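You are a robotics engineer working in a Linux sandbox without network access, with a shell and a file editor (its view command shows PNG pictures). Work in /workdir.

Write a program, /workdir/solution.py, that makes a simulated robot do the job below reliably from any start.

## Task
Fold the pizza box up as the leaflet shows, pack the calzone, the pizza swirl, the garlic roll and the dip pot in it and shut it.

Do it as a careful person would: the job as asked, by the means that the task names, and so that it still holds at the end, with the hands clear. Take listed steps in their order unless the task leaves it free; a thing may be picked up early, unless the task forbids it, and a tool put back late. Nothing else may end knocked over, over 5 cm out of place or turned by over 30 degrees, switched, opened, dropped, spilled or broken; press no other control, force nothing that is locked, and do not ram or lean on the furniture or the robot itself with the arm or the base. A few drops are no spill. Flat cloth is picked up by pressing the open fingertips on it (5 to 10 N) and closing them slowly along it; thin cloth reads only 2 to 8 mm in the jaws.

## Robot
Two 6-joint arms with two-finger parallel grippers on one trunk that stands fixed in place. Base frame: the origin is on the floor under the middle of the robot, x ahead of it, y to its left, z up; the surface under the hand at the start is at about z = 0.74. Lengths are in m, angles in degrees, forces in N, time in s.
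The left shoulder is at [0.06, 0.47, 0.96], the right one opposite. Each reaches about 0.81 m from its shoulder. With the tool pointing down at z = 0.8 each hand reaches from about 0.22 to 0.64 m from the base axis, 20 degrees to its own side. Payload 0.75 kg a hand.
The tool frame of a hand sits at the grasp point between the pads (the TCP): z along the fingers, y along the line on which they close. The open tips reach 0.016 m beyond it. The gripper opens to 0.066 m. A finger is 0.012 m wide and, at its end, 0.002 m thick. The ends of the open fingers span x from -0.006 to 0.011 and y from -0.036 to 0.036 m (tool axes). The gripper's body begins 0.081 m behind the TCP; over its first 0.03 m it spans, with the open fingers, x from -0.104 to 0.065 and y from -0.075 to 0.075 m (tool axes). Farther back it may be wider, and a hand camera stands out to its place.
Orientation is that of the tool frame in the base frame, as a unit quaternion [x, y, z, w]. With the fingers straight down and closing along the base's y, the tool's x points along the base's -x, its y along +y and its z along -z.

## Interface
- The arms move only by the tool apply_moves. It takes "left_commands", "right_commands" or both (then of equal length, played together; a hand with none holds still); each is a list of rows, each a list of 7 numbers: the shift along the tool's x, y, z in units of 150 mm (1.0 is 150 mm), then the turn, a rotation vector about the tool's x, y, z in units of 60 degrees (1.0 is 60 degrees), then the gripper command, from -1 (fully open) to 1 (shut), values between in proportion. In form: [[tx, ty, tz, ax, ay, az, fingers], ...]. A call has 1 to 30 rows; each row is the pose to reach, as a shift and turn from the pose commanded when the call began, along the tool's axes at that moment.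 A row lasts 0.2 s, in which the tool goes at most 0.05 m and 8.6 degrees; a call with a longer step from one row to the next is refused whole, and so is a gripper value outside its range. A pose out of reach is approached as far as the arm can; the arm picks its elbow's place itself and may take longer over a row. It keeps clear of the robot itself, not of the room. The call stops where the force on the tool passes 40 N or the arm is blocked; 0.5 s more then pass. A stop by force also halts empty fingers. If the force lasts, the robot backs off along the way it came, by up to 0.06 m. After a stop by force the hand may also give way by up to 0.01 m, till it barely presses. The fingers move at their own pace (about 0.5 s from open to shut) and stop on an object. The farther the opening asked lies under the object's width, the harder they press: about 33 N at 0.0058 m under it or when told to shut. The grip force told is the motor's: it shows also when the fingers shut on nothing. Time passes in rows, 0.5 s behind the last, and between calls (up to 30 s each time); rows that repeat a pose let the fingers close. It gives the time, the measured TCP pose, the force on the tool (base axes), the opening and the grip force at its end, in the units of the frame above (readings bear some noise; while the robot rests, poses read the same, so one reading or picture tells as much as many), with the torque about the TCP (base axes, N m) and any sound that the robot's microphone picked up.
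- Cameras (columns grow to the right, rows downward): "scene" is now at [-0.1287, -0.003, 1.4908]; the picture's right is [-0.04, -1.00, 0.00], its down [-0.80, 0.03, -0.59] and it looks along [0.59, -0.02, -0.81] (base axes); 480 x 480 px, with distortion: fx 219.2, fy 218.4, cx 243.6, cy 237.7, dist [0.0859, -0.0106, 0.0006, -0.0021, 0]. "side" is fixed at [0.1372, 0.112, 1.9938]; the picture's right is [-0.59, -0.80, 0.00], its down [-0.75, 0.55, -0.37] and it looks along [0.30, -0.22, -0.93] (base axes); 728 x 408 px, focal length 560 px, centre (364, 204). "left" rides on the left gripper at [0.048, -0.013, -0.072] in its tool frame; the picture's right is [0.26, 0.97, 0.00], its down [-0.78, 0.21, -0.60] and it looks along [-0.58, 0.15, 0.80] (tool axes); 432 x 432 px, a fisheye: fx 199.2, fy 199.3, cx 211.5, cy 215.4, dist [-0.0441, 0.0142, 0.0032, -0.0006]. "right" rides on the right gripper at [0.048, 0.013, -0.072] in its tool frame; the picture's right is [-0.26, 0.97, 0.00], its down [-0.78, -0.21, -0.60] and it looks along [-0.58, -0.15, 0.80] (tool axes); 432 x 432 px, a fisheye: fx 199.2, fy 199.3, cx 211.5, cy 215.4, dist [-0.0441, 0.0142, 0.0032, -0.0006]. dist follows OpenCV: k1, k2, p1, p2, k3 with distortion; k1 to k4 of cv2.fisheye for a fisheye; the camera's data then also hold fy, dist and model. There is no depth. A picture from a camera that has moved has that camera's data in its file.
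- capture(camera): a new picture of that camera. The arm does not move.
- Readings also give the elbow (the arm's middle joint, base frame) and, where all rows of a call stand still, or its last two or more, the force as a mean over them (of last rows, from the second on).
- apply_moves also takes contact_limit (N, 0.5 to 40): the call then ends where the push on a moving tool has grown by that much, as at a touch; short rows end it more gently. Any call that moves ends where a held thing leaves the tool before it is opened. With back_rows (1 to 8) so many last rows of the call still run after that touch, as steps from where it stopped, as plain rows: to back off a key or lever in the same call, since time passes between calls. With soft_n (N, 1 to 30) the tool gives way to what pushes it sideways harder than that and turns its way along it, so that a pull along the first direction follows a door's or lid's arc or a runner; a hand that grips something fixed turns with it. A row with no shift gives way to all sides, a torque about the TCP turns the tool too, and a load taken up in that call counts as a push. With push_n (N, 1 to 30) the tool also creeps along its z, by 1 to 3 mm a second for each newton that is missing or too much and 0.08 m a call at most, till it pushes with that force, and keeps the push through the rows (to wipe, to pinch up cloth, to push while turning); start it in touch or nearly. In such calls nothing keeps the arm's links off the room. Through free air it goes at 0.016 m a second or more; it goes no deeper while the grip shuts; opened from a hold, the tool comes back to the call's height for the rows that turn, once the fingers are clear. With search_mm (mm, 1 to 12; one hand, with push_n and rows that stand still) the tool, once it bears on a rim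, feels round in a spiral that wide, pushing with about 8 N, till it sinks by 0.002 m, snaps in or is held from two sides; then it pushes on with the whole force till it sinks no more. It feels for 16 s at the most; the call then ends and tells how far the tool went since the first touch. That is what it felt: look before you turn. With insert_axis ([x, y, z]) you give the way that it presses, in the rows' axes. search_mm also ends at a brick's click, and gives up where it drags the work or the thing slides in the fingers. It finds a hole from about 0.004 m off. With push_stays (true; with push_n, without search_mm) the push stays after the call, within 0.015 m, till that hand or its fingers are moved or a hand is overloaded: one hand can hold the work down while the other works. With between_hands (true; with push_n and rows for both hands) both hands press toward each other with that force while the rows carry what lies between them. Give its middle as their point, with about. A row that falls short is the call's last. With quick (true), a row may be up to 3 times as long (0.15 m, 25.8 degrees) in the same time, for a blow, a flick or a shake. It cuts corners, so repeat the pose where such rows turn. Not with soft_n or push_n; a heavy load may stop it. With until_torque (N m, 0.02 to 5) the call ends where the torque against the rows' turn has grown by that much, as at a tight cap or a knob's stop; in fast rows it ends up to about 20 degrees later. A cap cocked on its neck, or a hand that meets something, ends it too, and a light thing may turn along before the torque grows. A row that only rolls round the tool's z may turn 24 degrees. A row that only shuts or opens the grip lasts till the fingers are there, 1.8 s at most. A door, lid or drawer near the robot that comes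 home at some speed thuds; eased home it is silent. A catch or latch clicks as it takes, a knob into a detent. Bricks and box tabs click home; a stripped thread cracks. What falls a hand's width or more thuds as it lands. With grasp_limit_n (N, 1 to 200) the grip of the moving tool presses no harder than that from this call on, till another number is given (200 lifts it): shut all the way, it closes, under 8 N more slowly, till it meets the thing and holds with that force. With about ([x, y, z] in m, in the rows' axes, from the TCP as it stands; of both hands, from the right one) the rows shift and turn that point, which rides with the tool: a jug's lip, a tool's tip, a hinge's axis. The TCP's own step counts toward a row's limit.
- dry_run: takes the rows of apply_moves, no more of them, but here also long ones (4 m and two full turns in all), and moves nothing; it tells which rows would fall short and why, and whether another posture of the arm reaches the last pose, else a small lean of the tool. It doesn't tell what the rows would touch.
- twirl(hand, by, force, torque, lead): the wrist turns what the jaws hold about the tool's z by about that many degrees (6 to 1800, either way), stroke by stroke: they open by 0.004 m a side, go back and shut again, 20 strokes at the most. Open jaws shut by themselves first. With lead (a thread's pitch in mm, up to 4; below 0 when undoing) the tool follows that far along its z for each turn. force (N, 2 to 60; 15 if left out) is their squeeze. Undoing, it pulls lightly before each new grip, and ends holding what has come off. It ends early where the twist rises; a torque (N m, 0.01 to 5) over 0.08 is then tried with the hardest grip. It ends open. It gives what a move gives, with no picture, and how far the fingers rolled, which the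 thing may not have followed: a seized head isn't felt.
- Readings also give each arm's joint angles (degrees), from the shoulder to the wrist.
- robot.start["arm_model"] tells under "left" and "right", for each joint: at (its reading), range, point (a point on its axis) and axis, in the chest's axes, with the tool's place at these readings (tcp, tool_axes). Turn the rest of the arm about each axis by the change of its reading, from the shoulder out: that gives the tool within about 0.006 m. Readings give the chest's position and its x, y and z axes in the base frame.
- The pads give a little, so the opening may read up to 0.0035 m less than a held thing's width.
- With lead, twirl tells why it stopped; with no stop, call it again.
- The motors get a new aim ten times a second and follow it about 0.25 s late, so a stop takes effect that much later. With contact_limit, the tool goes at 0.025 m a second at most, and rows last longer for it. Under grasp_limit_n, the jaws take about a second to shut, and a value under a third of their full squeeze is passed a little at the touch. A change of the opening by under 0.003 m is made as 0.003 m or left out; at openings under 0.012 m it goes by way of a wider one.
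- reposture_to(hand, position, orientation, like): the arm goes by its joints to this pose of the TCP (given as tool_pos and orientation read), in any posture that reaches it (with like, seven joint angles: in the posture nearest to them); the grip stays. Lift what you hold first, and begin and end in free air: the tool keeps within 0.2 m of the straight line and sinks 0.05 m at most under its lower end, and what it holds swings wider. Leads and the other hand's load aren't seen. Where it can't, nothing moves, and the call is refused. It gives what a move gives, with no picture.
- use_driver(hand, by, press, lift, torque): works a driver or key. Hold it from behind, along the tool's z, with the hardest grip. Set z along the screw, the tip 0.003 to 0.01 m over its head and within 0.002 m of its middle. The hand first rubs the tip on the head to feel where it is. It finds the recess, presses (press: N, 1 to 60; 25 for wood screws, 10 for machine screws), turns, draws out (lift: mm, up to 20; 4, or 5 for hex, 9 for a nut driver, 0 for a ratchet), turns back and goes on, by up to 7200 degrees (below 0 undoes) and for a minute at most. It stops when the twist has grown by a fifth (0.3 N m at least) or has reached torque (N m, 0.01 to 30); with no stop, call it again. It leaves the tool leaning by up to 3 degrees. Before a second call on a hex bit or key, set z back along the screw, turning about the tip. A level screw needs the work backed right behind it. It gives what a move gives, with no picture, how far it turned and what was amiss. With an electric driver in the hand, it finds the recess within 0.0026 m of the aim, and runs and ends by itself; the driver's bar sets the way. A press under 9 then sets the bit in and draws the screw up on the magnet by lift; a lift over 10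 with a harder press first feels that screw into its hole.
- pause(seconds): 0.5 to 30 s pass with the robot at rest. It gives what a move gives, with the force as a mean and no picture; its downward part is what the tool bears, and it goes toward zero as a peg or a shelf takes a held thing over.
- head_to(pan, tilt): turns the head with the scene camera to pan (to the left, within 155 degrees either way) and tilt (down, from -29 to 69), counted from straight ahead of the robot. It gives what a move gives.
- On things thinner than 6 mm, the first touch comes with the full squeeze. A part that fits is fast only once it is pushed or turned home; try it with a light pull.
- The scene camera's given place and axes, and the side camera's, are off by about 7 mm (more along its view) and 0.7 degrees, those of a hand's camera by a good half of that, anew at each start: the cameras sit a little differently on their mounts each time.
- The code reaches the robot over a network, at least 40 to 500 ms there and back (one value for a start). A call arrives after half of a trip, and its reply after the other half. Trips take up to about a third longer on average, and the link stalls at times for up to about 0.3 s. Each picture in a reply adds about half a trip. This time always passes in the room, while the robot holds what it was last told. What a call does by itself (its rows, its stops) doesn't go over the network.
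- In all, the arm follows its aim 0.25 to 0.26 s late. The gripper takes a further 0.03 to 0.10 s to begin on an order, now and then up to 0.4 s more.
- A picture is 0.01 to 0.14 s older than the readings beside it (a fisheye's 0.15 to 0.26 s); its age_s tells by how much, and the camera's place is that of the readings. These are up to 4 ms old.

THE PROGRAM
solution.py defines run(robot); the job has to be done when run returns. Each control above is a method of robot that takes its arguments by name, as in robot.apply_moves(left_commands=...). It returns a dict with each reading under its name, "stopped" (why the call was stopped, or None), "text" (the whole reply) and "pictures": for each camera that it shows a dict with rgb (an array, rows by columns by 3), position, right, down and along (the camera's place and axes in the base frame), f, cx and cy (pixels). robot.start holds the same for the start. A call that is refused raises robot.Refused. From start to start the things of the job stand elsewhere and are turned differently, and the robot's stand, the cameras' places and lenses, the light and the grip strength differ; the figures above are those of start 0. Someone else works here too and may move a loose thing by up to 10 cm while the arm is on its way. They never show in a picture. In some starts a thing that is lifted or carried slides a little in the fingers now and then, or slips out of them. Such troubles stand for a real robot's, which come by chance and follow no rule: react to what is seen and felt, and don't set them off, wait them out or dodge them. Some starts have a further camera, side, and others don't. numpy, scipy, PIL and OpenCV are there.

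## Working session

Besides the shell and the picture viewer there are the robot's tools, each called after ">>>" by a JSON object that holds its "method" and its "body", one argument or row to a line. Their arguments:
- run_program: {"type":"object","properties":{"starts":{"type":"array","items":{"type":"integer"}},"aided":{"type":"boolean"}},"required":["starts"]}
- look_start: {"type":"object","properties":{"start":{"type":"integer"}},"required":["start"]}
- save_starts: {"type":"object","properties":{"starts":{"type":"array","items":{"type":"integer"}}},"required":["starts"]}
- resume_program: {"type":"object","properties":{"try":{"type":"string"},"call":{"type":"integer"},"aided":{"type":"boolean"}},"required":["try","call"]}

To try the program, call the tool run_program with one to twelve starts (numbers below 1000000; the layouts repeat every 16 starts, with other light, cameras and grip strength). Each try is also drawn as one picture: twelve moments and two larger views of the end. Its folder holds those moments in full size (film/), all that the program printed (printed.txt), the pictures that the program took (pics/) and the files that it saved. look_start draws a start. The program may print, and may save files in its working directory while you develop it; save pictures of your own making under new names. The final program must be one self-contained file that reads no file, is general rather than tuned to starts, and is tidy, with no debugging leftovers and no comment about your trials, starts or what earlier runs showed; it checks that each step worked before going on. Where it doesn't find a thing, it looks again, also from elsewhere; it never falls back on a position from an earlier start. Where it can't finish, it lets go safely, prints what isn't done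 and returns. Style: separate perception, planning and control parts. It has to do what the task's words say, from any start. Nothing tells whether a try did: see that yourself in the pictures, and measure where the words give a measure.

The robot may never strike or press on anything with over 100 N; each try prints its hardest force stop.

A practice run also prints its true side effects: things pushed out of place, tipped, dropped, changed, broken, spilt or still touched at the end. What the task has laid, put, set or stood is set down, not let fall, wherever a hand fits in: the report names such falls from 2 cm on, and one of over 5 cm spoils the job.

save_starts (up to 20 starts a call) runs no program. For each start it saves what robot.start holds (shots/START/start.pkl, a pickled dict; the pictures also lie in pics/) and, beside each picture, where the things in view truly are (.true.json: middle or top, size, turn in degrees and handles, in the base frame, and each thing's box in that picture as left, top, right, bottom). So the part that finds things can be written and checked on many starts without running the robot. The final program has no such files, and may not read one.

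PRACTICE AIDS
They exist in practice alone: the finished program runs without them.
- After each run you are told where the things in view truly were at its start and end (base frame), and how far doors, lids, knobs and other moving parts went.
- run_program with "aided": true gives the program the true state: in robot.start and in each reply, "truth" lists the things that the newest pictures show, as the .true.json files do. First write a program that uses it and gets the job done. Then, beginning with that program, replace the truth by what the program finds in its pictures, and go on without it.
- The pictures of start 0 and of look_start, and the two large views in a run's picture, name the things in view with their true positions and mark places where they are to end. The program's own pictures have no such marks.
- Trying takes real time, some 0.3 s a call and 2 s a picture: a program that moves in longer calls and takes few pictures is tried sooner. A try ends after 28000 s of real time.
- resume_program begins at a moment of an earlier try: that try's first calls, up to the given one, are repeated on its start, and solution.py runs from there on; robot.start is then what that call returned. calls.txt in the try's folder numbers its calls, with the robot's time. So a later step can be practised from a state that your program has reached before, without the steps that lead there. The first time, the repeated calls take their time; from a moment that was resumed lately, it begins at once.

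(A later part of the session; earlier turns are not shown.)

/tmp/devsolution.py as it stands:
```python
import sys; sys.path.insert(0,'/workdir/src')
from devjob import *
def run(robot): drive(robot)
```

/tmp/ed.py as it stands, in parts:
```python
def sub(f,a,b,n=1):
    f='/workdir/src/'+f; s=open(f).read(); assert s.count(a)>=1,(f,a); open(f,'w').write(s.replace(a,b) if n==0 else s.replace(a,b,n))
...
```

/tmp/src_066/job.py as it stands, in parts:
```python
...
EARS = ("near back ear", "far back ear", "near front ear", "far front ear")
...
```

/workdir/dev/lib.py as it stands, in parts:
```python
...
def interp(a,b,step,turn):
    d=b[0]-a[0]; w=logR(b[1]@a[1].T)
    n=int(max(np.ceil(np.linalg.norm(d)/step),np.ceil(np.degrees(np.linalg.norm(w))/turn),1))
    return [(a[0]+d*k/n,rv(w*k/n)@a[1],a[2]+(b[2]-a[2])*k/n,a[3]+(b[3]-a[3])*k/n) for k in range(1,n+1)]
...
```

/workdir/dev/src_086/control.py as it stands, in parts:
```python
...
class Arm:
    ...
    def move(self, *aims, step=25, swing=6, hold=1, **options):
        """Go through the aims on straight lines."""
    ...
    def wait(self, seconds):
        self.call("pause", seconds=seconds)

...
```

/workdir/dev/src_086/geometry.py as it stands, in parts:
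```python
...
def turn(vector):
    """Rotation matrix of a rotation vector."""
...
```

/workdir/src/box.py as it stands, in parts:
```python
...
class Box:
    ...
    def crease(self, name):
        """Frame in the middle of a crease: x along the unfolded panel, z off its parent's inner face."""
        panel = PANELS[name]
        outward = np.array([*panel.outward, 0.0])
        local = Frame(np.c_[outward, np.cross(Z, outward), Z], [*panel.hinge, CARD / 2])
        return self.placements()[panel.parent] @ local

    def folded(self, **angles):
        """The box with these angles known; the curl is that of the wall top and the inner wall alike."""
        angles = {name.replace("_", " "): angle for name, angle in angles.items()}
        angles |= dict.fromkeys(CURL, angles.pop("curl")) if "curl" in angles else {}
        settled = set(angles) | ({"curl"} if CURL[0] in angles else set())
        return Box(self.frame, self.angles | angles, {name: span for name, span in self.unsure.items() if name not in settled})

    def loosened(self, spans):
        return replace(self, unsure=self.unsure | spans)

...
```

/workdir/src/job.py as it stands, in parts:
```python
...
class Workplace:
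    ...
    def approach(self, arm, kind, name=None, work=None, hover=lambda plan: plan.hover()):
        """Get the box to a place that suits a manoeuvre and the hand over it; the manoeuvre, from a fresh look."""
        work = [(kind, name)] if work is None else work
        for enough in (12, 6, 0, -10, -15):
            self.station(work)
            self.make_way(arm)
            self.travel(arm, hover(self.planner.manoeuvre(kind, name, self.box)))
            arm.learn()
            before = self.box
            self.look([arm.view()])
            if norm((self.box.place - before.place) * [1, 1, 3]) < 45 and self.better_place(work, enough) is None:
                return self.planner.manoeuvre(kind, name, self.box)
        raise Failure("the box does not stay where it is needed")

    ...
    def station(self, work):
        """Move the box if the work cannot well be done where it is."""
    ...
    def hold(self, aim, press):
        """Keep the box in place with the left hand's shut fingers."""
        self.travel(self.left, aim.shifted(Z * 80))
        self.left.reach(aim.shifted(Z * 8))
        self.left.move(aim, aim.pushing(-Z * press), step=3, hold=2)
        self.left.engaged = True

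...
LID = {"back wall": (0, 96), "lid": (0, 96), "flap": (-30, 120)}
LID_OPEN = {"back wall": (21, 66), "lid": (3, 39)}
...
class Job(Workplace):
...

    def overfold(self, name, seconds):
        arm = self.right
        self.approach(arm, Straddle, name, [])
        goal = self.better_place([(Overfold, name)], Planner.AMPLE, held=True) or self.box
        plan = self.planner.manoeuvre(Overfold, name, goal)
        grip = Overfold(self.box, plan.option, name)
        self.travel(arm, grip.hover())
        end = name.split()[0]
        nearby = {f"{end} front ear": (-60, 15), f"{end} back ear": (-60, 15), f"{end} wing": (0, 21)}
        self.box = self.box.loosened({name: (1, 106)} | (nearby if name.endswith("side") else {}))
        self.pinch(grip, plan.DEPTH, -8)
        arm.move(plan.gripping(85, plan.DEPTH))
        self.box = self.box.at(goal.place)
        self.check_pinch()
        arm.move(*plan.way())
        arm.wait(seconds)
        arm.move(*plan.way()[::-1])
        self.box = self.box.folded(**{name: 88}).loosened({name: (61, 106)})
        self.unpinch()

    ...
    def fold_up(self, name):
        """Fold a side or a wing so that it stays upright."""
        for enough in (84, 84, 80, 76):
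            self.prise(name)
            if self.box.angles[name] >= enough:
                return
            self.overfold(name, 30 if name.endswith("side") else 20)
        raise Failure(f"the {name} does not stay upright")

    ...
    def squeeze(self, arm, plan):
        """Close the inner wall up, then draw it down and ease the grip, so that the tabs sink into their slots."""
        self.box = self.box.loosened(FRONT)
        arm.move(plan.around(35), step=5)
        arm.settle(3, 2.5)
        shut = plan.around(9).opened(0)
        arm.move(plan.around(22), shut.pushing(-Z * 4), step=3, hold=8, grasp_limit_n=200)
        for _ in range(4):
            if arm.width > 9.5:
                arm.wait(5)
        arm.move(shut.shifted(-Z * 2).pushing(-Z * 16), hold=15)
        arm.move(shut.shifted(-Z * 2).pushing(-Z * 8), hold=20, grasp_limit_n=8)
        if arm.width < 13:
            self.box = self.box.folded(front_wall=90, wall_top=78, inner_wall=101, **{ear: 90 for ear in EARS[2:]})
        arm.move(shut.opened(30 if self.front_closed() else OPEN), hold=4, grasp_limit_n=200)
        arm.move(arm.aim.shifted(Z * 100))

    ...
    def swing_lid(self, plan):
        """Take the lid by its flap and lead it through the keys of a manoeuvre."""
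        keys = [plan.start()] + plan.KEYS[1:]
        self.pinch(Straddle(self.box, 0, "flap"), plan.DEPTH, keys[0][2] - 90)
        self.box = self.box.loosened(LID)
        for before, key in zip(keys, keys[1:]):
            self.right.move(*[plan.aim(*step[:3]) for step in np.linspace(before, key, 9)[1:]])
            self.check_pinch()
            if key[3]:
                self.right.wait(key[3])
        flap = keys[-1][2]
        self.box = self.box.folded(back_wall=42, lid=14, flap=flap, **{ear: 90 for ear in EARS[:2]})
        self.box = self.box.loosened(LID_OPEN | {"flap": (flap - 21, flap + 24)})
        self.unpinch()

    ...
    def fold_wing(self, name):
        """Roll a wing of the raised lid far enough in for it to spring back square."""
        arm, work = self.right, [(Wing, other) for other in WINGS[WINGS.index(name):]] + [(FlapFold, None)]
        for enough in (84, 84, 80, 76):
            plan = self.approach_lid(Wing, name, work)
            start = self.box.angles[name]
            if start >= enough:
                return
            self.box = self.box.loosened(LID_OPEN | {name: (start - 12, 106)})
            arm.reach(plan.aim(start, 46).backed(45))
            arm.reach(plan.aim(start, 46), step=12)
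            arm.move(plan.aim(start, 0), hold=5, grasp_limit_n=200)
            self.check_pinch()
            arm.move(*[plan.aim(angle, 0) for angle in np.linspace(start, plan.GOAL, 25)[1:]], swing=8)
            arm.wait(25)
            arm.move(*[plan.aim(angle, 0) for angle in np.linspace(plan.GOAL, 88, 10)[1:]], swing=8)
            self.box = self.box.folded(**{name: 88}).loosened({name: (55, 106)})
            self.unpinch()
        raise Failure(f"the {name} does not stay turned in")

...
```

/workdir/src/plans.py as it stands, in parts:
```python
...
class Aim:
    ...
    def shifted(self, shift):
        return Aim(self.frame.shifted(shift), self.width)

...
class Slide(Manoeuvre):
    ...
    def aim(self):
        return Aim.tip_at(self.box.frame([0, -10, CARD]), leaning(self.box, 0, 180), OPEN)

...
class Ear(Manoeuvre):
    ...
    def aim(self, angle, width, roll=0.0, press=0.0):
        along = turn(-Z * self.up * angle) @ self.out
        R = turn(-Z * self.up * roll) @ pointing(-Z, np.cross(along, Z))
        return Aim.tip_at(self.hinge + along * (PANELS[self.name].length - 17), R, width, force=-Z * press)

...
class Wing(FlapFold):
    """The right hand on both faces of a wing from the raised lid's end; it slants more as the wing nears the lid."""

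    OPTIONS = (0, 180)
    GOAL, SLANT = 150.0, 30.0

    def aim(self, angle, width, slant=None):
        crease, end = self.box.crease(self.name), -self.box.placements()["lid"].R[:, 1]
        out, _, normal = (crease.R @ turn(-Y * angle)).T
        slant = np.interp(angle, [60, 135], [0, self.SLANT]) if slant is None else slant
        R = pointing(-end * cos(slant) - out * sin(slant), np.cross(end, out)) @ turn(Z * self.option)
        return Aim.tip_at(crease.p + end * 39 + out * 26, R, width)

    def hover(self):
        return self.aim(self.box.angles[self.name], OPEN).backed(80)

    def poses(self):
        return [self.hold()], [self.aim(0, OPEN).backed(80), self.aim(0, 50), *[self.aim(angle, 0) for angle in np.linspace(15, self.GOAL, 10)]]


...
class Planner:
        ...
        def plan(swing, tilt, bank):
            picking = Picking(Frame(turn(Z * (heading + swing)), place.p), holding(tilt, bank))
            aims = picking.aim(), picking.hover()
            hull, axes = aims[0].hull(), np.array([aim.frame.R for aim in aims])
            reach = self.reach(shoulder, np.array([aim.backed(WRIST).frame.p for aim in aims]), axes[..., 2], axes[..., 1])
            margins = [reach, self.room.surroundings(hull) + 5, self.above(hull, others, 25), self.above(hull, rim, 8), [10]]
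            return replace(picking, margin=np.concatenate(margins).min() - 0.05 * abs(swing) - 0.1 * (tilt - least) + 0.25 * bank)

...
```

View /tmp/m.png

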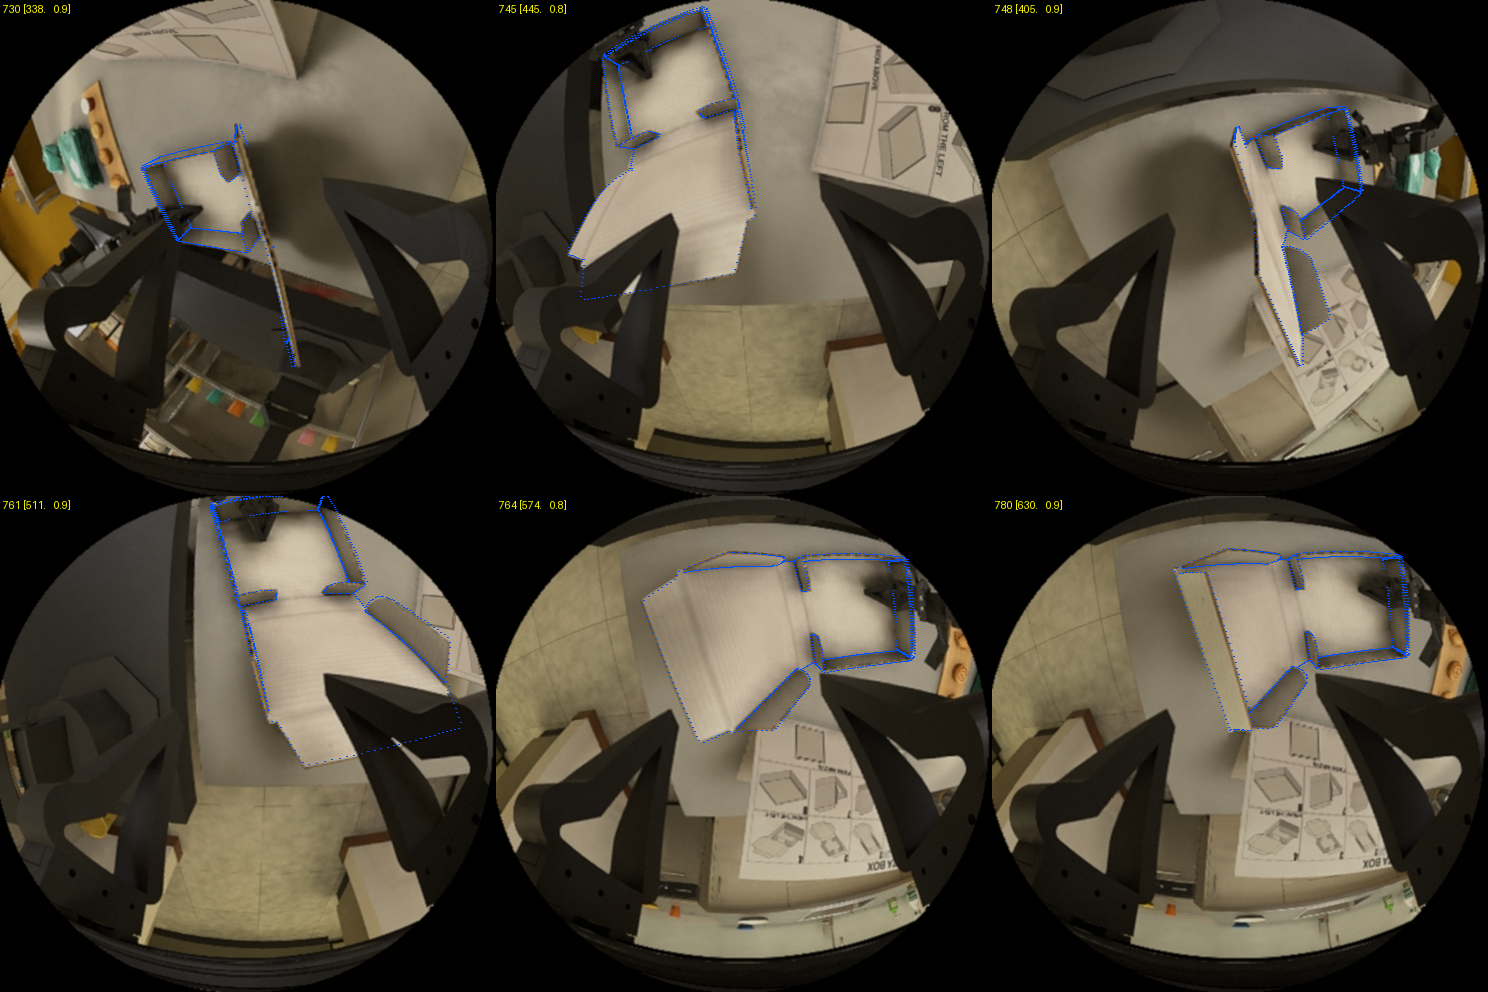

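```bash
cd /workdir; python dev/log.py 088_start83 731 760 fW,nW,LID,BW,FL | cut -c1-150; python - <<'E'
exec(open('/tmp/ed.py').read())
sub('job.py','''        self.station(work)
        if not self.left.engaged:
            self.hold(self.approach(self.left, kind, name, work, hover=lambda plan: plan.hold().shifted(Z * 120)).hold(), 12)
        return''','''        unsure = self.box.unsure
        self.station(work)
        if not self.left.engaged:
            self.hold(self.approach(self.left, kind, name, work, lambda plan: plan.hold().shifted(Z * 120)).hold(), 12)
        self.box = self.box.loosened(unsure)
        return''')
sub('job.py','''        self.box = self.box.loosened(LID)
        for before''','''        self.box = self.box.folded(back_wall=42, lid=14).loosened(LID)
        for before''')
sub('job.py','''        self.box = self.box.folded(back_wall=42, lid=14, flap=flap, **{ear: 90 for ear in EARS[:2]})
        self.box = self.box.loosened(LID_OPEN | {"flap": (flap - 21, flap + 24)})
''','''        self.box = self.box.folded(flap=flap, **dict.fromkeys(EARS[:2], 90)).loosened(LID_OPEN | {"flap": (flap - 21, flap + 24)})
''')
sub('job.py','**{ear: 90 for ear in EARS[2:]}','**dict.fromkeys(EARS[2:], 90)')
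sub('job.py','def overfold(self, name, seconds):','def overfold(self, name):')
sub('job.py','self.box.loosened({name: (1, 106)} | (nearby if name.endswith("side") else {}))','self.box.loosened({name: (1, 106)} | nearby)')
sub('job.py','''        arm.wait(seconds)
        arm.move(*plan.way()[::-1])''','''        arm.wait(30)
        arm.move(*plan.way()[::-1])''')
sub('job.py','self.overfold(name, 30 if name.endswith("side") else 20)','self.overfold(name)')
sub('job.py','"""Fold a side or a wing so that it stays upright."""','"""Fold a side so that it stays upright."""')
E
```

```text
731 r3 481,-401,209 F2,0,4 w46/0 c0,5,-3 BW=41 LID=16 FL=-3 box=327,-186,741,y12,t0 
732 r2 483,-398,212 F10,-0,-2 w46/0 c1,4,7 
733 r2 482,-398,213 F6,-0,-3 w46/0 c3,3,9 
734 r5 478,-377,173 F1,-1,3 w46/0 c0,5,-4 
735 r2 477,-376,172 F-10,0,-1 w46/0 c5,5,1 
736 r2 479,-375,175 F-11,0,-0 w46/0 c4,4,1 
737 r6 479,-374,175 F-7,0,0 w2/24 c4,3,1 LID=17 fW=-1 
738 r25 429,-380,181 F12,0,-0 w3/25 c-3,9,1 LID=10 FL=-27 fW=142 box=325,-188,742,y11,t0 
739 pause25 LID=9 fW=143 box=324,-188,742,y11,t0 
740 r10 450,-365,185 F-11,-3,-0 w2/25 c5,8,1 LID=15 FL=-7 fW=88 box=324,-187,741,y11,t0 
741 r5 450,-362,186 F-8,-1,-0 w24/0 c4,5,0 fW=85 
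742 r4 453,-380,242 F-1,-0,-7 w24/0 c4,2,9 BW=42 
743 r1 455,-387,260 F0,0,-5 w66/0 c3,2,10 
744 pause0.5 
746 r19 269,-460,241 F2,0,4 w66/0 c1,2,-3 
747 pause0.5 
749 r3 263,-442,212 F1,-2,4 w46/0 c0,3,-2 
750 r2 261,-440,214 F0,-2,-4 w46/0 c5,2,2 
751 r2 263,-441,213 F-7,2,-1 w46/0 c6,1,1 
752 r5 259,-418,175 F2,-1,5 w46/0 c0,3,-3 
753 r6 259,-417,174 F-1,-0,3 w2/25 c0,2,-2 nW=6 LID=17 
754 r25 303,-396,181 F-10,-2,-3 w2/25 c6,1,0 nW=147 LID=18 FL=-30 box=324,-188,741,y11,t0 
755 pause25 LID=15 FL=-29 box=325,-187,741,y11,t0 
756 r11 277,-395,188 F9,0,-1 w2/25 c0,3,-1 nW=87 LID=10 FL=-7 box=325,-188,741,y11,t0 
757 r5 276,-393,189 F7,1,-0 w24/0 c1,1,-1 LID=12 
758 r4 276,-416,244 F0,0,-6 w24/0 c5,2,3 
759 r1 276,-422,262 F-1,2,-5 w66/0 c5,1,4 
760 pause0.5 
```

```bash
cd /workdir; python - <<'E'
exec(open('/tmp/ed.py').read())
sub('plans.py','GOAL, SLANT = 150.0, 30.0','GOAL, SLANT = 154.0, 30.0')
sub('job.py','arm.wait(25)','arm.wait(30)')
sub('plans.py','''    def aim(self, angle, width, slant=None):
        crease, end''','''    def aim(self, angle, width):
        crease, end''')
sub('plans.py','''        out, _, normal = (crease.R @ turn(-Y * angle)).T
        slant = np.interp(angle, [60, 135], [0, self.SLANT]) if slant is None else slant
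''','''        out, slant = crease.R @ turn(-Y * angle) @ X, np.interp(angle, [60, 135], [0, self.SLANT])
''')
E
(python dev/mock.py 8 3 > /tmp/m1.txt 2>&1 & python dev/mock.py 15 13 > /tmp/m2.txt 2>&1; wait); cat /tmp/m1.txt /tmp/m2.txt | cut -c1-260; cp /tmp/devsolution.py solution.py
```

```text
8 calls 664 sim 1526 looks 78 moves Pr Ea Ea Sc Wi Pa  cpu 20 
     Ear near back ear 5(p0 h0 b10); Ear far back ear 7(p62 h2 b10); RollO  5(p0 h0 b15);
3 calls 680 sim 1542 looks 79 moves Pr Ea Ea Sc Li Wi Pa  cpu 18 
    
15 calls 686 sim 1559 looks 79 moves Pr Ea Ea Sc Ro Wi Pa  cpu 18 
     Ear near back ear 7(p2 h2 b3); Ear far back ear 8(p54 h5 b3); Ear near front ear 8(p20 h5 b3); Scoop  4(p7 h3 b2); RollO  -6(p-2 h-2 b25);
13 calls 672 sim 1551 looks 79 moves Pr Ea Ea Sc Li Wi Pa  cpu 20 
     Ear near back ear 5(p0 h0 b29); Ear far back ear 6(p132 h1 b29); Ear near front ear 5(p0 h0 b29);
```

>>> {"method": "run_program", "body": {
  "starts": [96,131,136,138,141,143,134,142],
  "aided": true
}}

```text
start 96: the program ran to its end; ended at 2191 s after 1193 calls; force stops 0; side effects: none; picture: runs/089_start96/film.png
truly, at the start (base frame, m): pizza box middle [0.423, -0.202, 0.741], turned -170.0 degrees; calzone middle [0.406, 0.088, 0.762], turned -84.0 degrees; pizza box inside top [0.424, -0.204, 0.743], turned -170.0 degrees; pizza swirl middle [0.486, 0.088, 0.76], turned -50.0 degrees; garlic roll middle [0.566, 0.088, 0.762], turned -90.0 degrees; dip pot middle [0.644, 0.089, 0.762], turned -80.0 degrees; folded class t-shirt middle [0.526, 0.273, 0.791], turned -90.0 degrees; folded class t-shirt middle [0.528, 0.28, 0.771], turned -89.0 degrees; cooling board middle [0.526, 0.088, 0.745], turned -90.0 degrees; folded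 class t-shirt middle [0.516, 0.274, 0.75], turned -91.0 degrees; pizza box inner wall middle [0.394, -0.03, 0.741], turned to 0.0 degrees (shut 90.0, open 0.0); pizza box wall top middle [0.399, -0.056, 0.741], turned to -0.0 degrees (shut 90.0, open 0.0); pizza box right front ear middle [0.289, -0.101, 0.741], turned to -0.0 degrees (shut 90.0, open 0.0); pizza box right side middle [0.309, -0.221, 0.741], turned to 0.0 degrees (shut 90.0, open 0.0); pizza box front wall middle [0.403, -0.083, 0.741], turned to -0.0 degrees (shut 90.0, open 0.0); pizza box left front ear middle [0.517, -0.062, 0.741], turned to -0.0 degrees (shut 90.0, open 0.0)
truly, at the end (base frame, m): pizza box middle [0.396, -0.104, 0.742], turned -175.0 degrees; calzone middle [0.411, 0.108, 0.762], turned -89.0 degrees; pizza box inside top [0.397, -0.106, 0.743], turned -175.0 degrees; pizza swirl middle [0.488, 0.096, 0.76], turned -52.0 degrees; garlic roll middle [0.569, 0.094, 0.762], turned -92.0 degrees; dip pot middle [0.647, 0.091, 0.762], turned -83.0 degrees; pizza box lid flap middle [0.424, -0.45, 0.742], turned to 0.1 degrees (shut 90.0, open 0.0); pizza box right lid wing middle [0.31, -0.351, 0.742], turned to 0.2 degrees (shut 90.0, open 0.0); pizza box lid middle [0.415, -0.339, 0.741], turned to 0.1 degrees (shut 90.0, open 0.0); pizza box left lid wing middle [0.521, -0.334, 0.742], turned to 0.2 degrees (shut 90.0, open 0.0); folded class t-shirt middle [0.526, 0.273, 0.791], turned -90.0 degrees; folded class t-shirt middle [0.528, 0.28, 0.771], turned -89.0 degrees; pizza box right back ear middle [0.34, -0.203, 0.765], turned to 86.4 degrees (shut 90.0, open 0.0); pizza box back wall middle [0.406, -0.224, 0.742], turned to -0.1 degrees (shut 90.0, open 0.0); folded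 class t-shirt middle [0.516, 0.274, 0.75], turned -91.0 degrees; pizza box left back ear middle [0.469, -0.195, 0.766], turned to 83.7 degrees (shut 90.0, open 0.0)
truly, parts that move: pizza box inner wall turns from 90 (shut) to 0 (open) degrees: 0 at the start, 0 to 117.4 on the way, 62.1 at the end; pizza box wall top turns from 90 (shut) to 0 (open) degrees: -0 at the start, -0.1 to 71.4 on the way, 33.9 at the end; pizza box right front ear turns from 90 (shut) to 0 (open) degrees: -0 at the start, -67.2 to 162.4 on the way, 89.3 at the end; pizza box right side turns from 90 (shut) to 0 (open) degrees: 0 at the start, 0 to 158.8 on the way, 91.9 at the end; pizza box front wall turns from 90 (shut) to 0 (open) degrees: -0 at the start, -1.1 to 91.3 on the way, 16.2 at the end; pizza box left front ear turns from 90 (shut) to 0 (open) degrees: -0 at the start, -28.6 to 162 on the way, 92.2 at the end; pizza box right back ear turns from 90 (shut) to 0 (open) degrees: 0 at the start, -67.7 to 164.2 on the way, 86.4 at the end; pizza box back wall turns from 90 (shut) to 0 (open) degrees: -0 at the start, -2.9 to 7.8 on the way, -0.1 at the end
FAIL lock the front wall 777 the front wall's tabs do not click home fold_front
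FAIL lock the front wall 984 the front wall's tabs do not click home fold_front
FAIL lock the front wall 1190 the front wall's tabs do not click home fold_front
1193 t2191 END lock the front wall  | IW=62 WT=34 nFE=89 nS=92 FW=16 fFE=92 nBE=86 fS=89 fBE=84 box 396 -104 742 yaw 5 tilt 0
wall 860

start 131: the program ran to its end; ended at 2203 s after 1145 calls; force stops 1, the hardest at 43 N; side effects: none; picture: runs/089_start131/film.png
truly, at the start (base frame, m): pizza box middle [0.374, -0.164, 0.741], turned 170.0 degrees; calzone middle [0.332, 0.126, 0.762], turned -81.0 degrees; pizza box inside top [0.374, -0.165, 0.743], turned 170.0 degrees; pizza swirl middle [0.412, 0.131, 0.76], turned -47.0 degrees; garlic roll middle [0.492, 0.135, 0.762], turned -87.0 degrees; dip pot middle [0.57, 0.139, 0.762], turned -77.0 degrees; pizza box front wall middle [0.395, -0.045, 0.741], turned to -0.0 degrees (shut 90.0, open 0.0); pizza box right front ear middle [0.281, -0.024, 0.741], turned to -0.0 degrees (shut 90.0, open 0.0); pizza box wall top middle [0.399, -0.018, 0.741], turned to -0.0 degrees (shut 90.0, open 0.0); pizza box right side middle [0.26, -0.144, 0.741], turned to 0.0 degrees (shut 90.0, open 0.0); pizza box inner wall middle [0.404, 0.009, 0.741], turned to 0.0 degrees (shut 90.0, open 0.0); pizza box left front ear middle [0.509, -0.063, 0.741], turned to -0.0 degrees (shut 90.0, open 0.0); pizza box left side middle [0.488, -0.183, 0.741], turned to 0.0 degrees (shut 90.0, open 0.0); folded class t-shirt middle [0.426, 0.323, 0.791], turned -90.0 degrees; pizza box back wall middle [0.353, -0.283, 0.741], turned to -0.0 degrees (shut 90.0, open 0.0); pizza box right back ear middle [0.24, -0.263, 0.741], turned to 0.0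 degrees (shut 90.0, open 0.0)
truly, at the end (base frame, m): pizza box middle [0.345, -0.07, 0.741], turned -178.0 degrees; calzone middle [0.307, -0.05, 0.755], turned -84.0 degrees; pizza box inside top [0.345, -0.072, 0.743], turned -178.0 degrees; pizza swirl middle [0.38, -0.036, 0.753], turned -82.0 degrees; garlic roll middle [0.382, -0.097, 0.755], turned -123.0 degrees; dip pot middle [0.316, -0.121, 0.755], turned -117.0 degrees; folded class t-shirt middle [0.426, 0.323, 0.791], turned -90.0 degrees; folded class t-shirt middle [0.428, 0.33, 0.771], turned -89.0 degrees; folded class t-shirt middle [0.416, 0.324, 0.75], turned -91.0 degrees; pizza box back wall middle [0.347, -0.168, 0.766], turned to 87.9 degrees (shut 90.0, open 0.0); pizza box right back ear middle [0.282, -0.165, 0.766], turned to 90.3 degrees (shut 90.0, open 0.0); pizza box left back ear middle [0.412, -0.162, 0.765], turned to 90.0 degrees (shut 90.0, open 0.0)
truly, parts that move: pizza box front wall turns from 90 (shut) to 0 (open) degrees: -0 at the start, -3.5 to 90.7 on the way, 89.5 at the end; pizza box right front ear turns from 90 (shut) to 0 (open) degrees: -0 at the start, -50.8 to 161.5 on the way, 89.6 at the end; pizza box wall top turns from 90 (shut) to 0 (open) degrees: -0 at the start, -0.1 to 98.2 on the way, 80.6 at the end; pizza box right side turns from 90 (shut) to 0 (open) degrees: 0 at the start, 0 to 153.9 on the way, 89.2 at the end; pizza box inner wall turns from 90 (shut) to 0 (open) degrees: 0 at the start, 0 to 109.4 on the way, 98.4 at the end; pizza box left front ear turns from 90 (shut) to 0 (open) degrees: -0 at the start, -29.2 to 162.3 on the way, 89.6 at the end; pizza box left side turns from 90 (shut) to 0 (open) degrees: 0 at the start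, 0 to 148.4 on the way, 89.9 at the end; pizza box back wall turns from 90 (shut) to 0 (open) degrees: -0 at the start, -1 to 90.5 on the way, 87.9 at the end
1145 t2202 END shut the lid  | FW=90 nFE=90 WT=81 nS=89 IW=98 fFE=90 fS=90 BW=88 nBE=90 FL=88 LID=92 fW=88 nW=88 fBE=90 box 345 -70 741 yaw 2 tilt 0
wall 987

start 136: the program ran to its end; ended at 1706 s after 958 calls; force stops 1, the hardest at 40 N; side effects: none; picture: runs/089_start136/film.png
truly, at the start (base frame, m): pizza box middle [0.319, -0.23, 0.741], turned 171.0 degrees; calzone middle [0.284, 0.087, 0.762], turned -88.0 degrees; pizza box inside top [0.319, -0.232, 0.743], turned 171.0 degrees; pizza swirl middle [0.364, 0.082, 0.76], turned -54.0 degrees; garlic roll middle [0.444, 0.077, 0.762], turned -94.0 degrees; dip pot middle [0.522, 0.073, 0.762], turned -84.0 degrees; pizza box left side middle [0.433, -0.249, 0.741], turned to 0.0 degrees (shut 90.0, open 0.0); pizza box leaflet middle [0.599, -0.313, 0.873], turned -93.0 degrees; pizza box left front ear middle [0.453, -0.128, 0.741], turned to -0.0 degrees (shut 90.0, open 0.0); pizza box front wall middle [0.339, -0.111, 0.741], turned to -0.0 degrees (shut 90.0, open 0.0); pizza box left back ear middle [0.413, -0.368, 0.741], turned to 0.0 degrees (shut 90.0, open 0.0); pizza box wall top middle [0.343, -0.084, 0.741], turned to -0.0 degrees (shut 90.0, open 0.0); pizza box back wall middle [0.299, -0.349, 0.741], turned to -0.0 degrees (shut 90.0, open 0.0); pizza box inner wall middle [0.347, -0.058, 0.741], turned to 0.0 degrees (shut 90.0, open 0.0); pizza box right side middle [0.205, -0.211, 0.741], turned to 0.0 degrees (shut 90.0, open 0.0); cooling board middle [0.404, 0.08, 0.745], turned -94.0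 degrees
truly, at the end (base frame, m): pizza box middle [0.351, -0.145, 0.741], turned -170.0 degrees; calzone middle [0.285, 0.088, 0.762], turned -87.0 degrees; pizza box inside top [0.351, -0.147, 0.743], turned -170.0 degrees; pizza swirl middle [0.365, 0.083, 0.76], turned -53.0 degrees; garlic roll middle [0.444, 0.078, 0.762], turned -93.0 degrees; dip pot middle [0.522, 0.074, 0.762], turned -83.0 degrees; pizza box lid flap middle [0.406, -0.45, 0.873], turned to -7.8 degrees (shut 90.0, open 0.0); pizza box right lid wing middle [0.3, -0.364, 0.835], turned to 84.9 degrees (shut 90.0, open 0.0); pizza box lid middle [0.389, -0.356, 0.817], turned to -4.2 degrees (shut 90.0, open 0.0); pizza box left lid wing middle [0.475, -0.333, 0.835], turned to 85.6 degrees (shut 90.0, open 0.0); folded class t-shirt middle [0.376, 0.273, 0.791], turned -90.0 degrees; folded class t-shirt middle [0.378, 0.28, 0.771], turned -89.0 degrees; folded class t-shirt middle [0.366, 0.274, 0.75], turned -91.0 degrees; pizza box right back ear middle [0.304, -0.248, 0.766], turned to 90.0 degrees (shut 90.0, open 0.0); pizza box back wall middle [0.372, -0.26, 0.756], turned to 35.6 degrees (shut 90.0, open 0.0); pizza box leaflet middle [0.599, -0.313, 0.873], turned -93.0 degrees
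truly, parts that move: pizza box left side turns from 90 (shut) to 0 (open) degrees: 0 at the start, 0 to 146.8 on the way, 89.3 at the end; pizza box left front ear turns from 90 (shut) to 0 (open) degrees: -0 at the start, -25.4 to 161.8 on the way, 89.6 at the end; pizza box front wall turns from 90 (shut) to 0 (open) degrees: -0 at the start, -4 to 90.7 on the way, 89.5 at the end; pizza box left back ear turns from 90 (shut) to 0 (open) degrees: 0 at the start, -25.8 to 161.4 on the way, 90 at the end; pizza box wall top turns from 90 (shut) to 0 (open) degrees: -0 at the start, -0.1 to 98.5 on the way, 80.5 at the end; pizza box back wall turns from 90 (shut) to 0 (open) degrees: -0 at the start, -1.1 to 90.5 on the way, 35.6 at the end; pizza box inner wall turns from 90 (shut) to 0 (open) degrees: 0 at the start, 0 to 109.5 on the way, 98.5 at the end; pizza box right side turns from 90 (shut) to 0 (open) degrees: 0 at the start, 0 to 152.6 on the way, 89.6 at the end
FAIL turn in the flap 906 the right hand does not hold the card pinch
FAIL turn in the flap 929 the right hand does not hold the card pinch
FAIL turn in the flap 952 the right hand does not hold the card pinch
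958 t1706 END turn in the flap  | fS=89 fFE=90 FW=90 fBE=90 WT=80 BW=36 IW=98 nS=90 fW=86 LID=-4 FL=-8 nW=85 nBE=90 nFE=90 box 351 -145 741 yaw 10 tilt 0
wall 744

start 138: the program ran to its end; ended at 2146 s after 1035 calls; force stops 0; side effects: none; picture: runs/089_start138/film.png
truly, at the start (base frame, m): pizza box middle [0.366, -0.258, 0.741], turned -176.0 degrees; calzone middle [0.264, 0.057, 0.762], turned -87.0 degrees; pizza box inside top [0.366, -0.259, 0.743], turned -176.0 degrees; pizza swirl middle [0.344, 0.053, 0.76], turned -53.0 degrees; garlic roll middle [0.424, 0.05, 0.762], turned -93.0 degrees; dip pot middle [0.501, 0.046, 0.762], turned -83.0 degrees; pizza box front wall middle [0.359, -0.137, 0.741], turned to -0.0 degrees (shut 90.0, open 0.0); cooling board middle [0.384, 0.052, 0.745], turned -93.0 degrees; pizza box wall top middle [0.357, -0.11, 0.741], turned to -0.0 degrees (shut 90.0, open 0.0); pizza box right side middle [0.251, -0.265, 0.741], turned to 0.0 degrees (shut 90.0, open 0.0); pizza box left side middle [0.482, -0.25, 0.741], turned to 0.0 degrees (shut 90.0, open 0.0); pizza box inner wall middle [0.355, -0.083, 0.741], turned to 0.0 degrees (shut 90.0, open 0.0); pizza box right front ear middle [0.243, -0.143, 0.741], turned to -0.0 degrees (shut 90.0, open 0.0); pizza box left front ear middle [0.474, -0.128, 0.741], turned to -0.0 degrees (shut 90.0, open 0.0); folded class t-shirt middle [0.376, 0.273, 0.791], turned -90.0 degrees; pizza box back wall middle [0.374, -0.378, 0.741], turned to -0.0 degrees (shut 90.0, open 0.0)
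truly, at the end (base frame, m): pizza box middle [0.311, -0.111, 0.741], turned -178.0 degrees; calzone middle [0.273, -0.081, 0.755], turned -87.0 degrees; pizza box inside top [0.312, -0.112, 0.743], turned -178.0 degrees; pizza swirl middle [0.345, -0.073, 0.753], turned -74.0 degrees; garlic roll middle [0.35, -0.142, 0.755], turned -131.0 degrees; dip pot middle [0.282, -0.165, 0.755], turned -113.0 degrees; folded class t-shirt middle [0.376, 0.273, 0.791], turned -90.0 degrees; folded class t-shirt middle [0.378, 0.28, 0.771], turned -89.0 degrees; folded class t-shirt middle [0.366, 0.274, 0.75], turned -91.0 degrees; pizza box leaflet middle [0.614, -0.323, 0.873], turned -85.0 degrees; pizza box back wall middle [0.315, -0.208, 0.766], turned to 88.1 degrees (shut 90.0, open 0.0); pizza box left back ear middle [0.38, -0.201, 0.766], turned to 90.0 degrees (shut 90.0, open 0.0); pizza box right back ear middle [0.25, -0.206, 0.766], turned to 90.9 degrees (shut 90.0, open 0.0); pizza box lid middle [0.312, -0.117, 0.789], turned to 92.0 degrees (shut 90.0, open 0.0)
truly, parts that move: pizza box front wall turns from 90 (shut) to 0 (open) degrees: -0 at the start, -2.9 to 90.7 on the way, 89.4 at the end; pizza box wall top turns from 90 (shut) to 0 (open) degrees: -0 at the start, -0.1 to 98.2 on the way, 82.4 at the end; pizza box right side turns from 90 (shut) to 0 (open) degrees: 0 at the start, 0 to 150.5 on the way, 89.2 at the end; pizza box left side turns from 90 (shut) to 0 (open) degrees: 0 at the start, 0 to 146.7 on the way, 89.4 at the end; pizza box inner wall turns from 90 (shut) to 0 (open) degrees: 0 at the start, 0 to 109.2 on the way, 96.7 at the end; pizza box right front ear turns from 90 (shut) to 0 (open) degrees: -0 at the start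, -38 to 162.4 on the way, 89.6 at the end; pizza box left front ear turns from 90 (shut) to 0 (open) degrees: -0 at the start, -25.1 to 162.2 on the way, 89.6 at the end; pizza box back wall turns from 90 (shut) to 0 (open) degrees: -0 at the start, -1 to 90.5 on the way, 88.1 at the end
1035 t2145 END shut the lid  | FW=89 WT=82 nS=89 fS=89 IW=97 nFE=90 fFE=90 BW=88 nBE=91 fBE=90 LID=92 nW=88 FL=88 fW=88 box 311 -111 741 yaw 2 tilt 0
wall 961

start 141: the program ran to its end; ended at 1951 s after 1071 calls; force stops 0; side effects: none; picture: runs/089_start141/film.png
truly, at the start (base frame, m): pizza box middle [0.322, -0.173, 0.741], turned 175.0 degrees; calzone middle [0.228, 0.151, 0.762], turned -81.0 degrees; pizza box inside top [0.322, -0.175, 0.743], turned 175.0 degrees; pizza swirl middle [0.307, 0.155, 0.76], turned -47.0 degrees; garlic roll middle [0.387, 0.16, 0.762], turned -87.0 degrees; dip pot middle [0.465, 0.165, 0.762], turned -77.0 degrees; pizza box front wall middle [0.333, -0.053, 0.741], turned to -0.0 degrees (shut 90.0, open 0.0); pizza box wall top middle [0.336, -0.025, 0.741], turned to -0.0 degrees (shut 90.0, open 0.0); pizza box inner wall middle [0.338, 0.001, 0.741], turned to 0.0 degrees (shut 90.0, open 0.0); pizza box left front ear middle [0.448, -0.062, 0.741], turned to -0.0 degrees (shut 90.0, open 0.0); pizza box right front ear middle [0.218, -0.04, 0.741], turned to -0.0 degrees (shut 90.0, open 0.0); pizza box left side middle [0.437, -0.184, 0.741], turned to 0.0 degrees (shut 90.0, open 0.0); pizza box right side middle [0.207, -0.162, 0.741], turned to 0.0 degrees (shut 90.0, open 0.0); cooling board middle [0.347, 0.158, 0.745], turned -87.0 degrees; pizza box back wall middle [0.311, -0.293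, 0.741], turned to -0.0 degrees (shut 90.0, open 0.0); pizza box leaflet middle [0.603, -0.211, 0.873], turned -89.0 degrees
truly, at the end (base frame, m): pizza box middle [0.349, -0.056, 0.741], turned -174.0 degrees; calzone middle [0.303, -0.035, 0.755], turned -70.0 degrees; pizza box inside top [0.349, -0.057, 0.743], turned -174.0 degrees; pizza swirl middle [0.379, -0.013, 0.753], turned -69.0 degrees; garlic roll middle [0.386, -0.081, 0.755], turned -128.0 degrees; dip pot middle [0.324, -0.108, 0.755], turned -123.0 degrees; folded class t-shirt middle [0.376, 0.373, 0.791], turned -90.0 degrees; folded class t-shirt middle [0.378, 0.38, 0.771], turned -89.0 degrees; folded class t-shirt middle [0.366, 0.374, 0.75], turned -91.0 degrees; pizza box right back ear middle [0.295, -0.156, 0.766], turned to 89.6 degrees (shut 90.0, open 0.0); pizza box back wall middle [0.36, -0.153, 0.766], turned to 87.5 degrees (shut 90.0, open 0.0); pizza box leaflet middle [0.603, -0.211, 0.873], turned -89.0 degrees; cooling board middle [0.347, 0.158, 0.745], turned -87.0 degrees; pizza box left back ear middle [0.423, -0.141, 0.765], turned to 89.5 degrees (shut 90.0, open 0.0)
truly, parts that move: pizza box front wall turns from 90 (shut) to 0 (open) degrees: -0 at the start, -0.9 to 90.8 on the way, 89.4 at the end; pizza box wall top turns from 90 (shut) to 0 (open) degrees: -0 at the start, -0.2 to 98 on the way, 82.6 at the end; pizza box inner wall turns from 90 (shut) to 0 (open) degrees: 0 at the start, 0 to 109.6 on the way, 96.5 at the end; pizza box left front ear turns from 90 (shut) to 0 (open) degrees: -0 at the start, -41.2 to 162.2 on the way, 89.6 at the end; pizza box right front ear turns from 90 (shut) to 0 (open) degrees: -0 at the start, -67.5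 to 162.5 on the way, 89.6 at the end; pizza box left side turns from 90 (shut) to 0 (open) degrees: 0 at the start, 0 to 151.4 on the way, 89.9 at the end; pizza box right side turns from 90 (shut) to 0 (open) degrees: 0 at the start, 0 to 158.9 on the way, 89.2 at the end; pizza box back wall turns from 90 (shut) to 0 (open) degrees: -0 at the start, -2.4 to 90.5 on the way, 87.5 at the end
1071 t1951 END shut the lid  | FW=89 WT=83 IW=96 fFE=90 nFE=90 fS=90 nS=89 BW=88 FL=87 LID=93 fW=89 nW=88 fBE=90 nBE=90 box 349 -56 741 yaw 6 tilt 0
wall 937

start 143: the program ran to its end; ended at 1859 s after 1070 calls; force stops 1, the hardest at 40 N; side effects: none; picture: runs/089_start143/film.png
truly, at the start (base frame, m): pizza box middle [0.323, -0.243, 0.741], turned -180.0 degrees; calzone middle [0.253, 0.069, 0.762], turned -89.0 degrees; pizza box inside top [0.323, -0.244, 0.743], turned -180.0 degrees; pizza swirl middle [0.333, 0.062, 0.76], turned -55.0 degrees; garlic roll middle [0.412, 0.056, 0.762], turned -95.0 degrees; dip pot middle [0.49, 0.05, 0.762], turned -85.0 degrees; cooling board middle [0.372, 0.059, 0.745], turned -95.0 degrees; pizza box front wall middle [0.322, -0.122, 0.741], turned to -0.0 degrees (shut 90.0, open 0.0); pizza box wall top middle [0.322, -0.095, 0.741], turned to -0.0 degrees (shut 90.0, open 0.0); pizza box inner wall middle [0.322, -0.068, 0.741], turned to 0.0 degrees (shut 90.0, open 0.0); pizza box right front ear middle [0.207, -0.121, 0.741], turned to -0.0 degrees (shut 90.0, open 0.0); pizza box right side middle [0.207, -0.243, 0.741], turned to 0.0 degrees (shut 90.0, open 0.0); folded class t-shirt middle [0.376, 0.273, 0.791], turned -90.0 degrees; pizza box left front ear middle [0.438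, -0.12, 0.741], turned to -0.0 degrees (shut 90.0, open 0.0); pizza box left side middle [0.438, -0.242, 0.741], turned to 0.0 degrees (shut 90.0, open 0.0); folded class t-shirt middle [0.378, 0.28, 0.771], turned -89.0 degrees
truly, at the end (base frame, m): pizza box middle [0.319, -0.107, 0.741], turned -178.0 degrees; calzone middle [0.276, -0.082, 0.755], turned -77.0 degrees; pizza box inside top [0.319, -0.109, 0.743], turned -178.0 degrees; pizza swirl middle [0.352, -0.07, 0.753], turned -76.0 degrees; garlic roll middle [0.356, -0.142, 0.755], turned -131.0 degrees; dip pot middle [0.288, -0.156, 0.755], turned -113.0 degrees; folded class t-shirt middle [0.376, 0.273, 0.791], turned -90.0 degrees; folded class t-shirt middle [0.378, 0.28, 0.771], turned -89.0 degrees; folded class t-shirt middle [0.366, 0.274, 0.75], turned -91.0 degrees; pizza box back wall middle [0.323, -0.205, 0.766], turned to 88.0 degrees (shut 90.0, open 0.0); pizza box right back ear middle [0.258, -0.203, 0.766], turned to 90.4 degrees (shut 90.0, open 0.0); pizza box left back ear middle [0.387, -0.198, 0.766], turned to 89.4 degrees (shut 90.0, open 0.0); pizza box leaflet middle [0.636, -0.286, 0.873], turned -105.0 degrees
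truly, parts that move: pizza box front wall turns from 90 (shut) to 0 (open) degrees: -0 at the start, -0.2 to 90.6 on the way, 89.5 at the end; pizza box wall top turns from 90 (shut) to 0 (open) degrees: -0 at the start, -0.1 to 98.1 on the way, 81.8 at the end; pizza box inner wall turns from 90 (shut) to 0 (open) degrees: 0 at the start, 0 to 109.5 on the way, 97.3 at the end; pizza box right front ear turns from 90 (shut) to 0 (open) degrees: -0 at the start, -63.7 to 161 on the way, 89.6 at the end; pizza box right side turns from 90 (shut) to 0 (open) degrees: 0 at the start, 0 to 157.7 on the way, 89.2 at the end; pizza box left front ear turns from 90 (shut) to 0 (open) degrees: -0 at the start, -21.6 to 162.5 on the way, 89.6 at the end; pizza box left side turns from 90 (shut) to 0 (open) degrees: 0 at the start, 0 to 145.4 on the way, 89.5 at the end; pizza box lid turns from 90 (shut) to 0 (open) degrees: 0 at the start, -0.1 to 92.5 on the way, 92.5 at the end
1070 t1859 END shut the lid  | FW=90 WT=82 IW=97 nFE=90 nS=89 fFE=90 fS=90 LID=92 fW=88 FL=87 nW=88 BW=88 fBE=89 nBE=90 box 319 -107 741 yaw 2 tilt 0
wall 905

start 134: the program ran to its end; ended at 2072 s after 1074 calls; force stops 0; side effects: none; picture: runs/089_start134/film.png
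truly, at the start (base frame, m): pizza box middle [0.443, -0.167, 0.741], turned 169.0 degrees; calzone middle [0.344, 0.174, 0.762], turned -82.0 degrees; pizza box inside top [0.442, -0.169, 0.743], turned 169.0 degrees; pizza swirl middle [0.424, 0.176, 0.76], turned -48.0 degrees; garlic roll middle [0.504, 0.179, 0.762], turned -88.0 degrees; dip pot middle [0.582, 0.182, 0.762], turned -78.0 degrees; pizza box right side middle [0.329, -0.144, 0.741], turned to 0.0 degrees (shut 90.0, open 0.0); pizza box right front ear middle [0.353, -0.024, 0.741], turned to -0.0 degrees (shut 90.0, open 0.0); cooling board middle [0.464, 0.178, 0.745], turned -88.0 degrees; pizza box right back ear middle [0.306, -0.262, 0.741], turned to 0.0 degrees (shut 90.0, open 0.0); pizza box front wall middle [0.466, -0.049, 0.741], turned to -0.0 degrees (shut 90.0, open 0.0); pizza box wall top middle [0.472, -0.022, 0.741], turned to -0.0 degrees (shut 90.0, open 0.0); pizza box inner wall middle [0.477, 0.005, 0.741], turned to 0.0 degrees (shut 90.0, open 0.0); folded class t-shirt middle [0.526, 0.373, 0.791], turned -90.0 degrees; pizza box back wall middle [0.419, -0.285, 0.741], turned to -0.0 degrees (shut 90.0, open 0.0); folded class t-shirt middle [0.528, 0.38, 0.771], turned -89.0 degrees
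truly, at the end (base frame, m): pizza box middle [0.377, -0.039, 0.741], turned -172.0 degrees; calzone middle [0.336, -0.022, 0.755], turned -76.0 degrees; pizza box inside top [0.377, -0.041, 0.743], turned -172.0 degrees; pizza swirl middle [0.405, 0.006, 0.753], turned -81.0 degrees; garlic roll middle [0.42, -0.068, 0.755], turned -135.0 degrees; dip pot middle [0.352, -0.091, 0.755], turned -115.0 degrees; folded class t-shirt middle [0.526, 0.373, 0.791], turned -90.0 degrees; folded class t-shirt middle [0.528, 0.38, 0.771], turned -89.0 degrees; folded class t-shirt middle [0.516, 0.374, 0.75], turned -91.0 degrees; cooling board middle [0.465, 0.175, 0.745], turned -88.0 degrees; pizza box right back ear middle [0.325, -0.14, 0.766], turned to 90.6 degrees (shut 90.0, open 0.0)
truly, parts that move: pizza box right side turns from 90 (shut) to 0 (open) degrees: 0 at the start, 0 to 158.9 on the way, 89.2 at the end; pizza box right front ear turns from 90 (shut) to 0 (open) degrees: -0 at the start, -67.4 to 162 on the way, 89.6 at the end; pizza box right back ear turns from 90 (shut) to 0 (open) degrees: 0 at the start, -67.9 to 164.6 on the way, 90.6 at the end; pizza box front wall turns from 90 (shut) to 0 (open) degrees: -0 at the start, -3.2 to 91 on the way, 89.4 at the end; pizza box wall top turns from 90 (shut) to 0 (open) degrees: -0 at the start, -0.1 to 98.2 on the way, 82.5 at the end; pizza box inner wall turns from 90 (shut) to 0 (open) degrees: 0 at the start, 0 to 105.3 on the way, 96.5 at the end; pizza box back wall turns from 90 (shut) to 0 (open) degrees: -0 at the start, -1.4 to 90.5 on the way, 87.8 at the end; pizza box lid flap turns from 90 (shut) to 0 (open) degrees: 0 at the start, -36.1 to 122.9 on the way, 87.5 at the end
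FAIL turn in the near wing 799 the box is not where it was approach
1074 t2072 END shut the lid  | nS=89 nFE=90 nBE=91 FW=89 WT=82 IW=96 BW=88 FL=88 LID=92 nW=88 fW=88 fBE=91 fFE=90 fS=89 box 377 -39 741 yaw 8 tilt 0
wall 970

start 142: the program ran to its end; ended at 2133 s after 1077 calls; force stops 0; side effects: none; picture: runs/089_start142/film.png
truly, at the start (base frame, m): pizza box middle [0.445, -0.104, 0.741], turned 144.0 degrees; calzone middle [0.39, 0.231, 0.762], turned -84.0 degrees; pizza box inside top [0.444, -0.105, 0.743], turned 144.0 degrees; pizza swirl middle [0.47, 0.231, 0.76], turned -50.0 degrees; garlic roll middle [0.55, 0.231, 0.762], turned -90.0 degrees; dip pot middle [0.628, 0.231, 0.762], turned -80.0 degrees; cooling board middle [0.51, 0.231, 0.745], turned -90.0 degrees; folded class t-shirt middle [0.526, 0.423, 0.791], turned -90.0 degrees; pizza box right side middle [0.351, -0.037, 0.741], turned to 0.0 degrees (shut 90.0, open 0.0); pizza box right back ear middle [0.282, -0.134, 0.741], turned to 0.0 degrees (shut 90.0, open 0.0); folded class t-shirt middle [0.528, 0.43, 0.771], turned -89.0 degrees; pizza box right front ear middle [0.423, 0.063, 0.741], turned to -0.0 degrees (shut 90.0, open 0.0); folded class t-shirt middle [0.516, 0.424, 0.75], turned -91.0 degrees; pizza box back wall middle [0.375, -0.202, 0.741], turned to -0.0 degrees (shut 90.0, open 0.0); pizza box right lid wing middle [0.22, -0.237, 0.741], turned to 0.0 degrees (shut 90.0, open 0.0); pizza box lid middle [0.308, -0.296, 0.741], turned to -0.0 degrees (shut 90.0, open 0.0)
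truly, at the end (base frame, m): pizza box middle [0.387, -0.013, 0.741], turned -177.0 degrees; calzone middle [0.348, 0.003, 0.755], turned -85.0 degrees; pizza box inside top [0.387, -0.015, 0.743], turned -177.0 degrees; pizza swirl middle [0.42, 0.026, 0.753], turned -97.0 degrees; garlic roll middle [0.425, -0.043, 0.755], turned -134.0 degrees; dip pot middle [0.361, -0.068, 0.755], turned -129.0 degrees; folded class t-shirt middle [0.526, 0.423, 0.791], turned -90.0 degrees; folded class t-shirt middle [0.528, 0.43, 0.771], turned -89.0 degrees; folded class t-shirt middle [0.516, 0.424, 0.75], turned -91.0 degrees; cooling board middle [0.51, 0.231, 0.745], turned -90.0 degrees
truly, parts that move: pizza box right side turns from 90 (shut) to 0 (open) degrees: 0 at the start, 0 to 147.8 on the way, 89.2 at the end; pizza box right back ear turns from 90 (shut) to 0 (open) degrees: 0 at the start, -27.8 to 161.9 on the way, 90.8 at the end; pizza box right front ear turns from 90 (shut) to 0 (open) degrees: -0 at the start, -27.8 to 161.8 on the way, 89.6 at the end; pizza box back wall turns from 90 (shut) to 0 (open) degrees: -0 at the start, -0.7 to 90.5 on the way, 88.1 at the end; pizza box right lid wing turns from 90 (shut) to 0 (open) degrees: 0 at the start, 0 to 147.3 on the way, 87.7 at the end; pizza box lid turns from 90 (shut) to 0 (open) degrees: -0 at the start, -0.1 to 92.5 on the way, 92.5 at the end; pizza box front wall turns from 90 (shut) to 0 (open) degrees: -0 at the start, -1.5 to 90.7 on the way, 89.5 at the end; pizza box lid flap turns from 90 (shut) to 0 (open) degrees: 0 at the start, -36.5 to 134.7 on the way, 87.4 at the end
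1077 t2132 END shut the lid  | nS=89 nBE=91 nFE=90 BW=88 nW=88 LID=92 FW=90 FL=87 fW=88 fBE=90 IW=98 WT=81 fS=90 fFE=90 box 387 -13 741 yaw 3 tilt 0
wall 962
```

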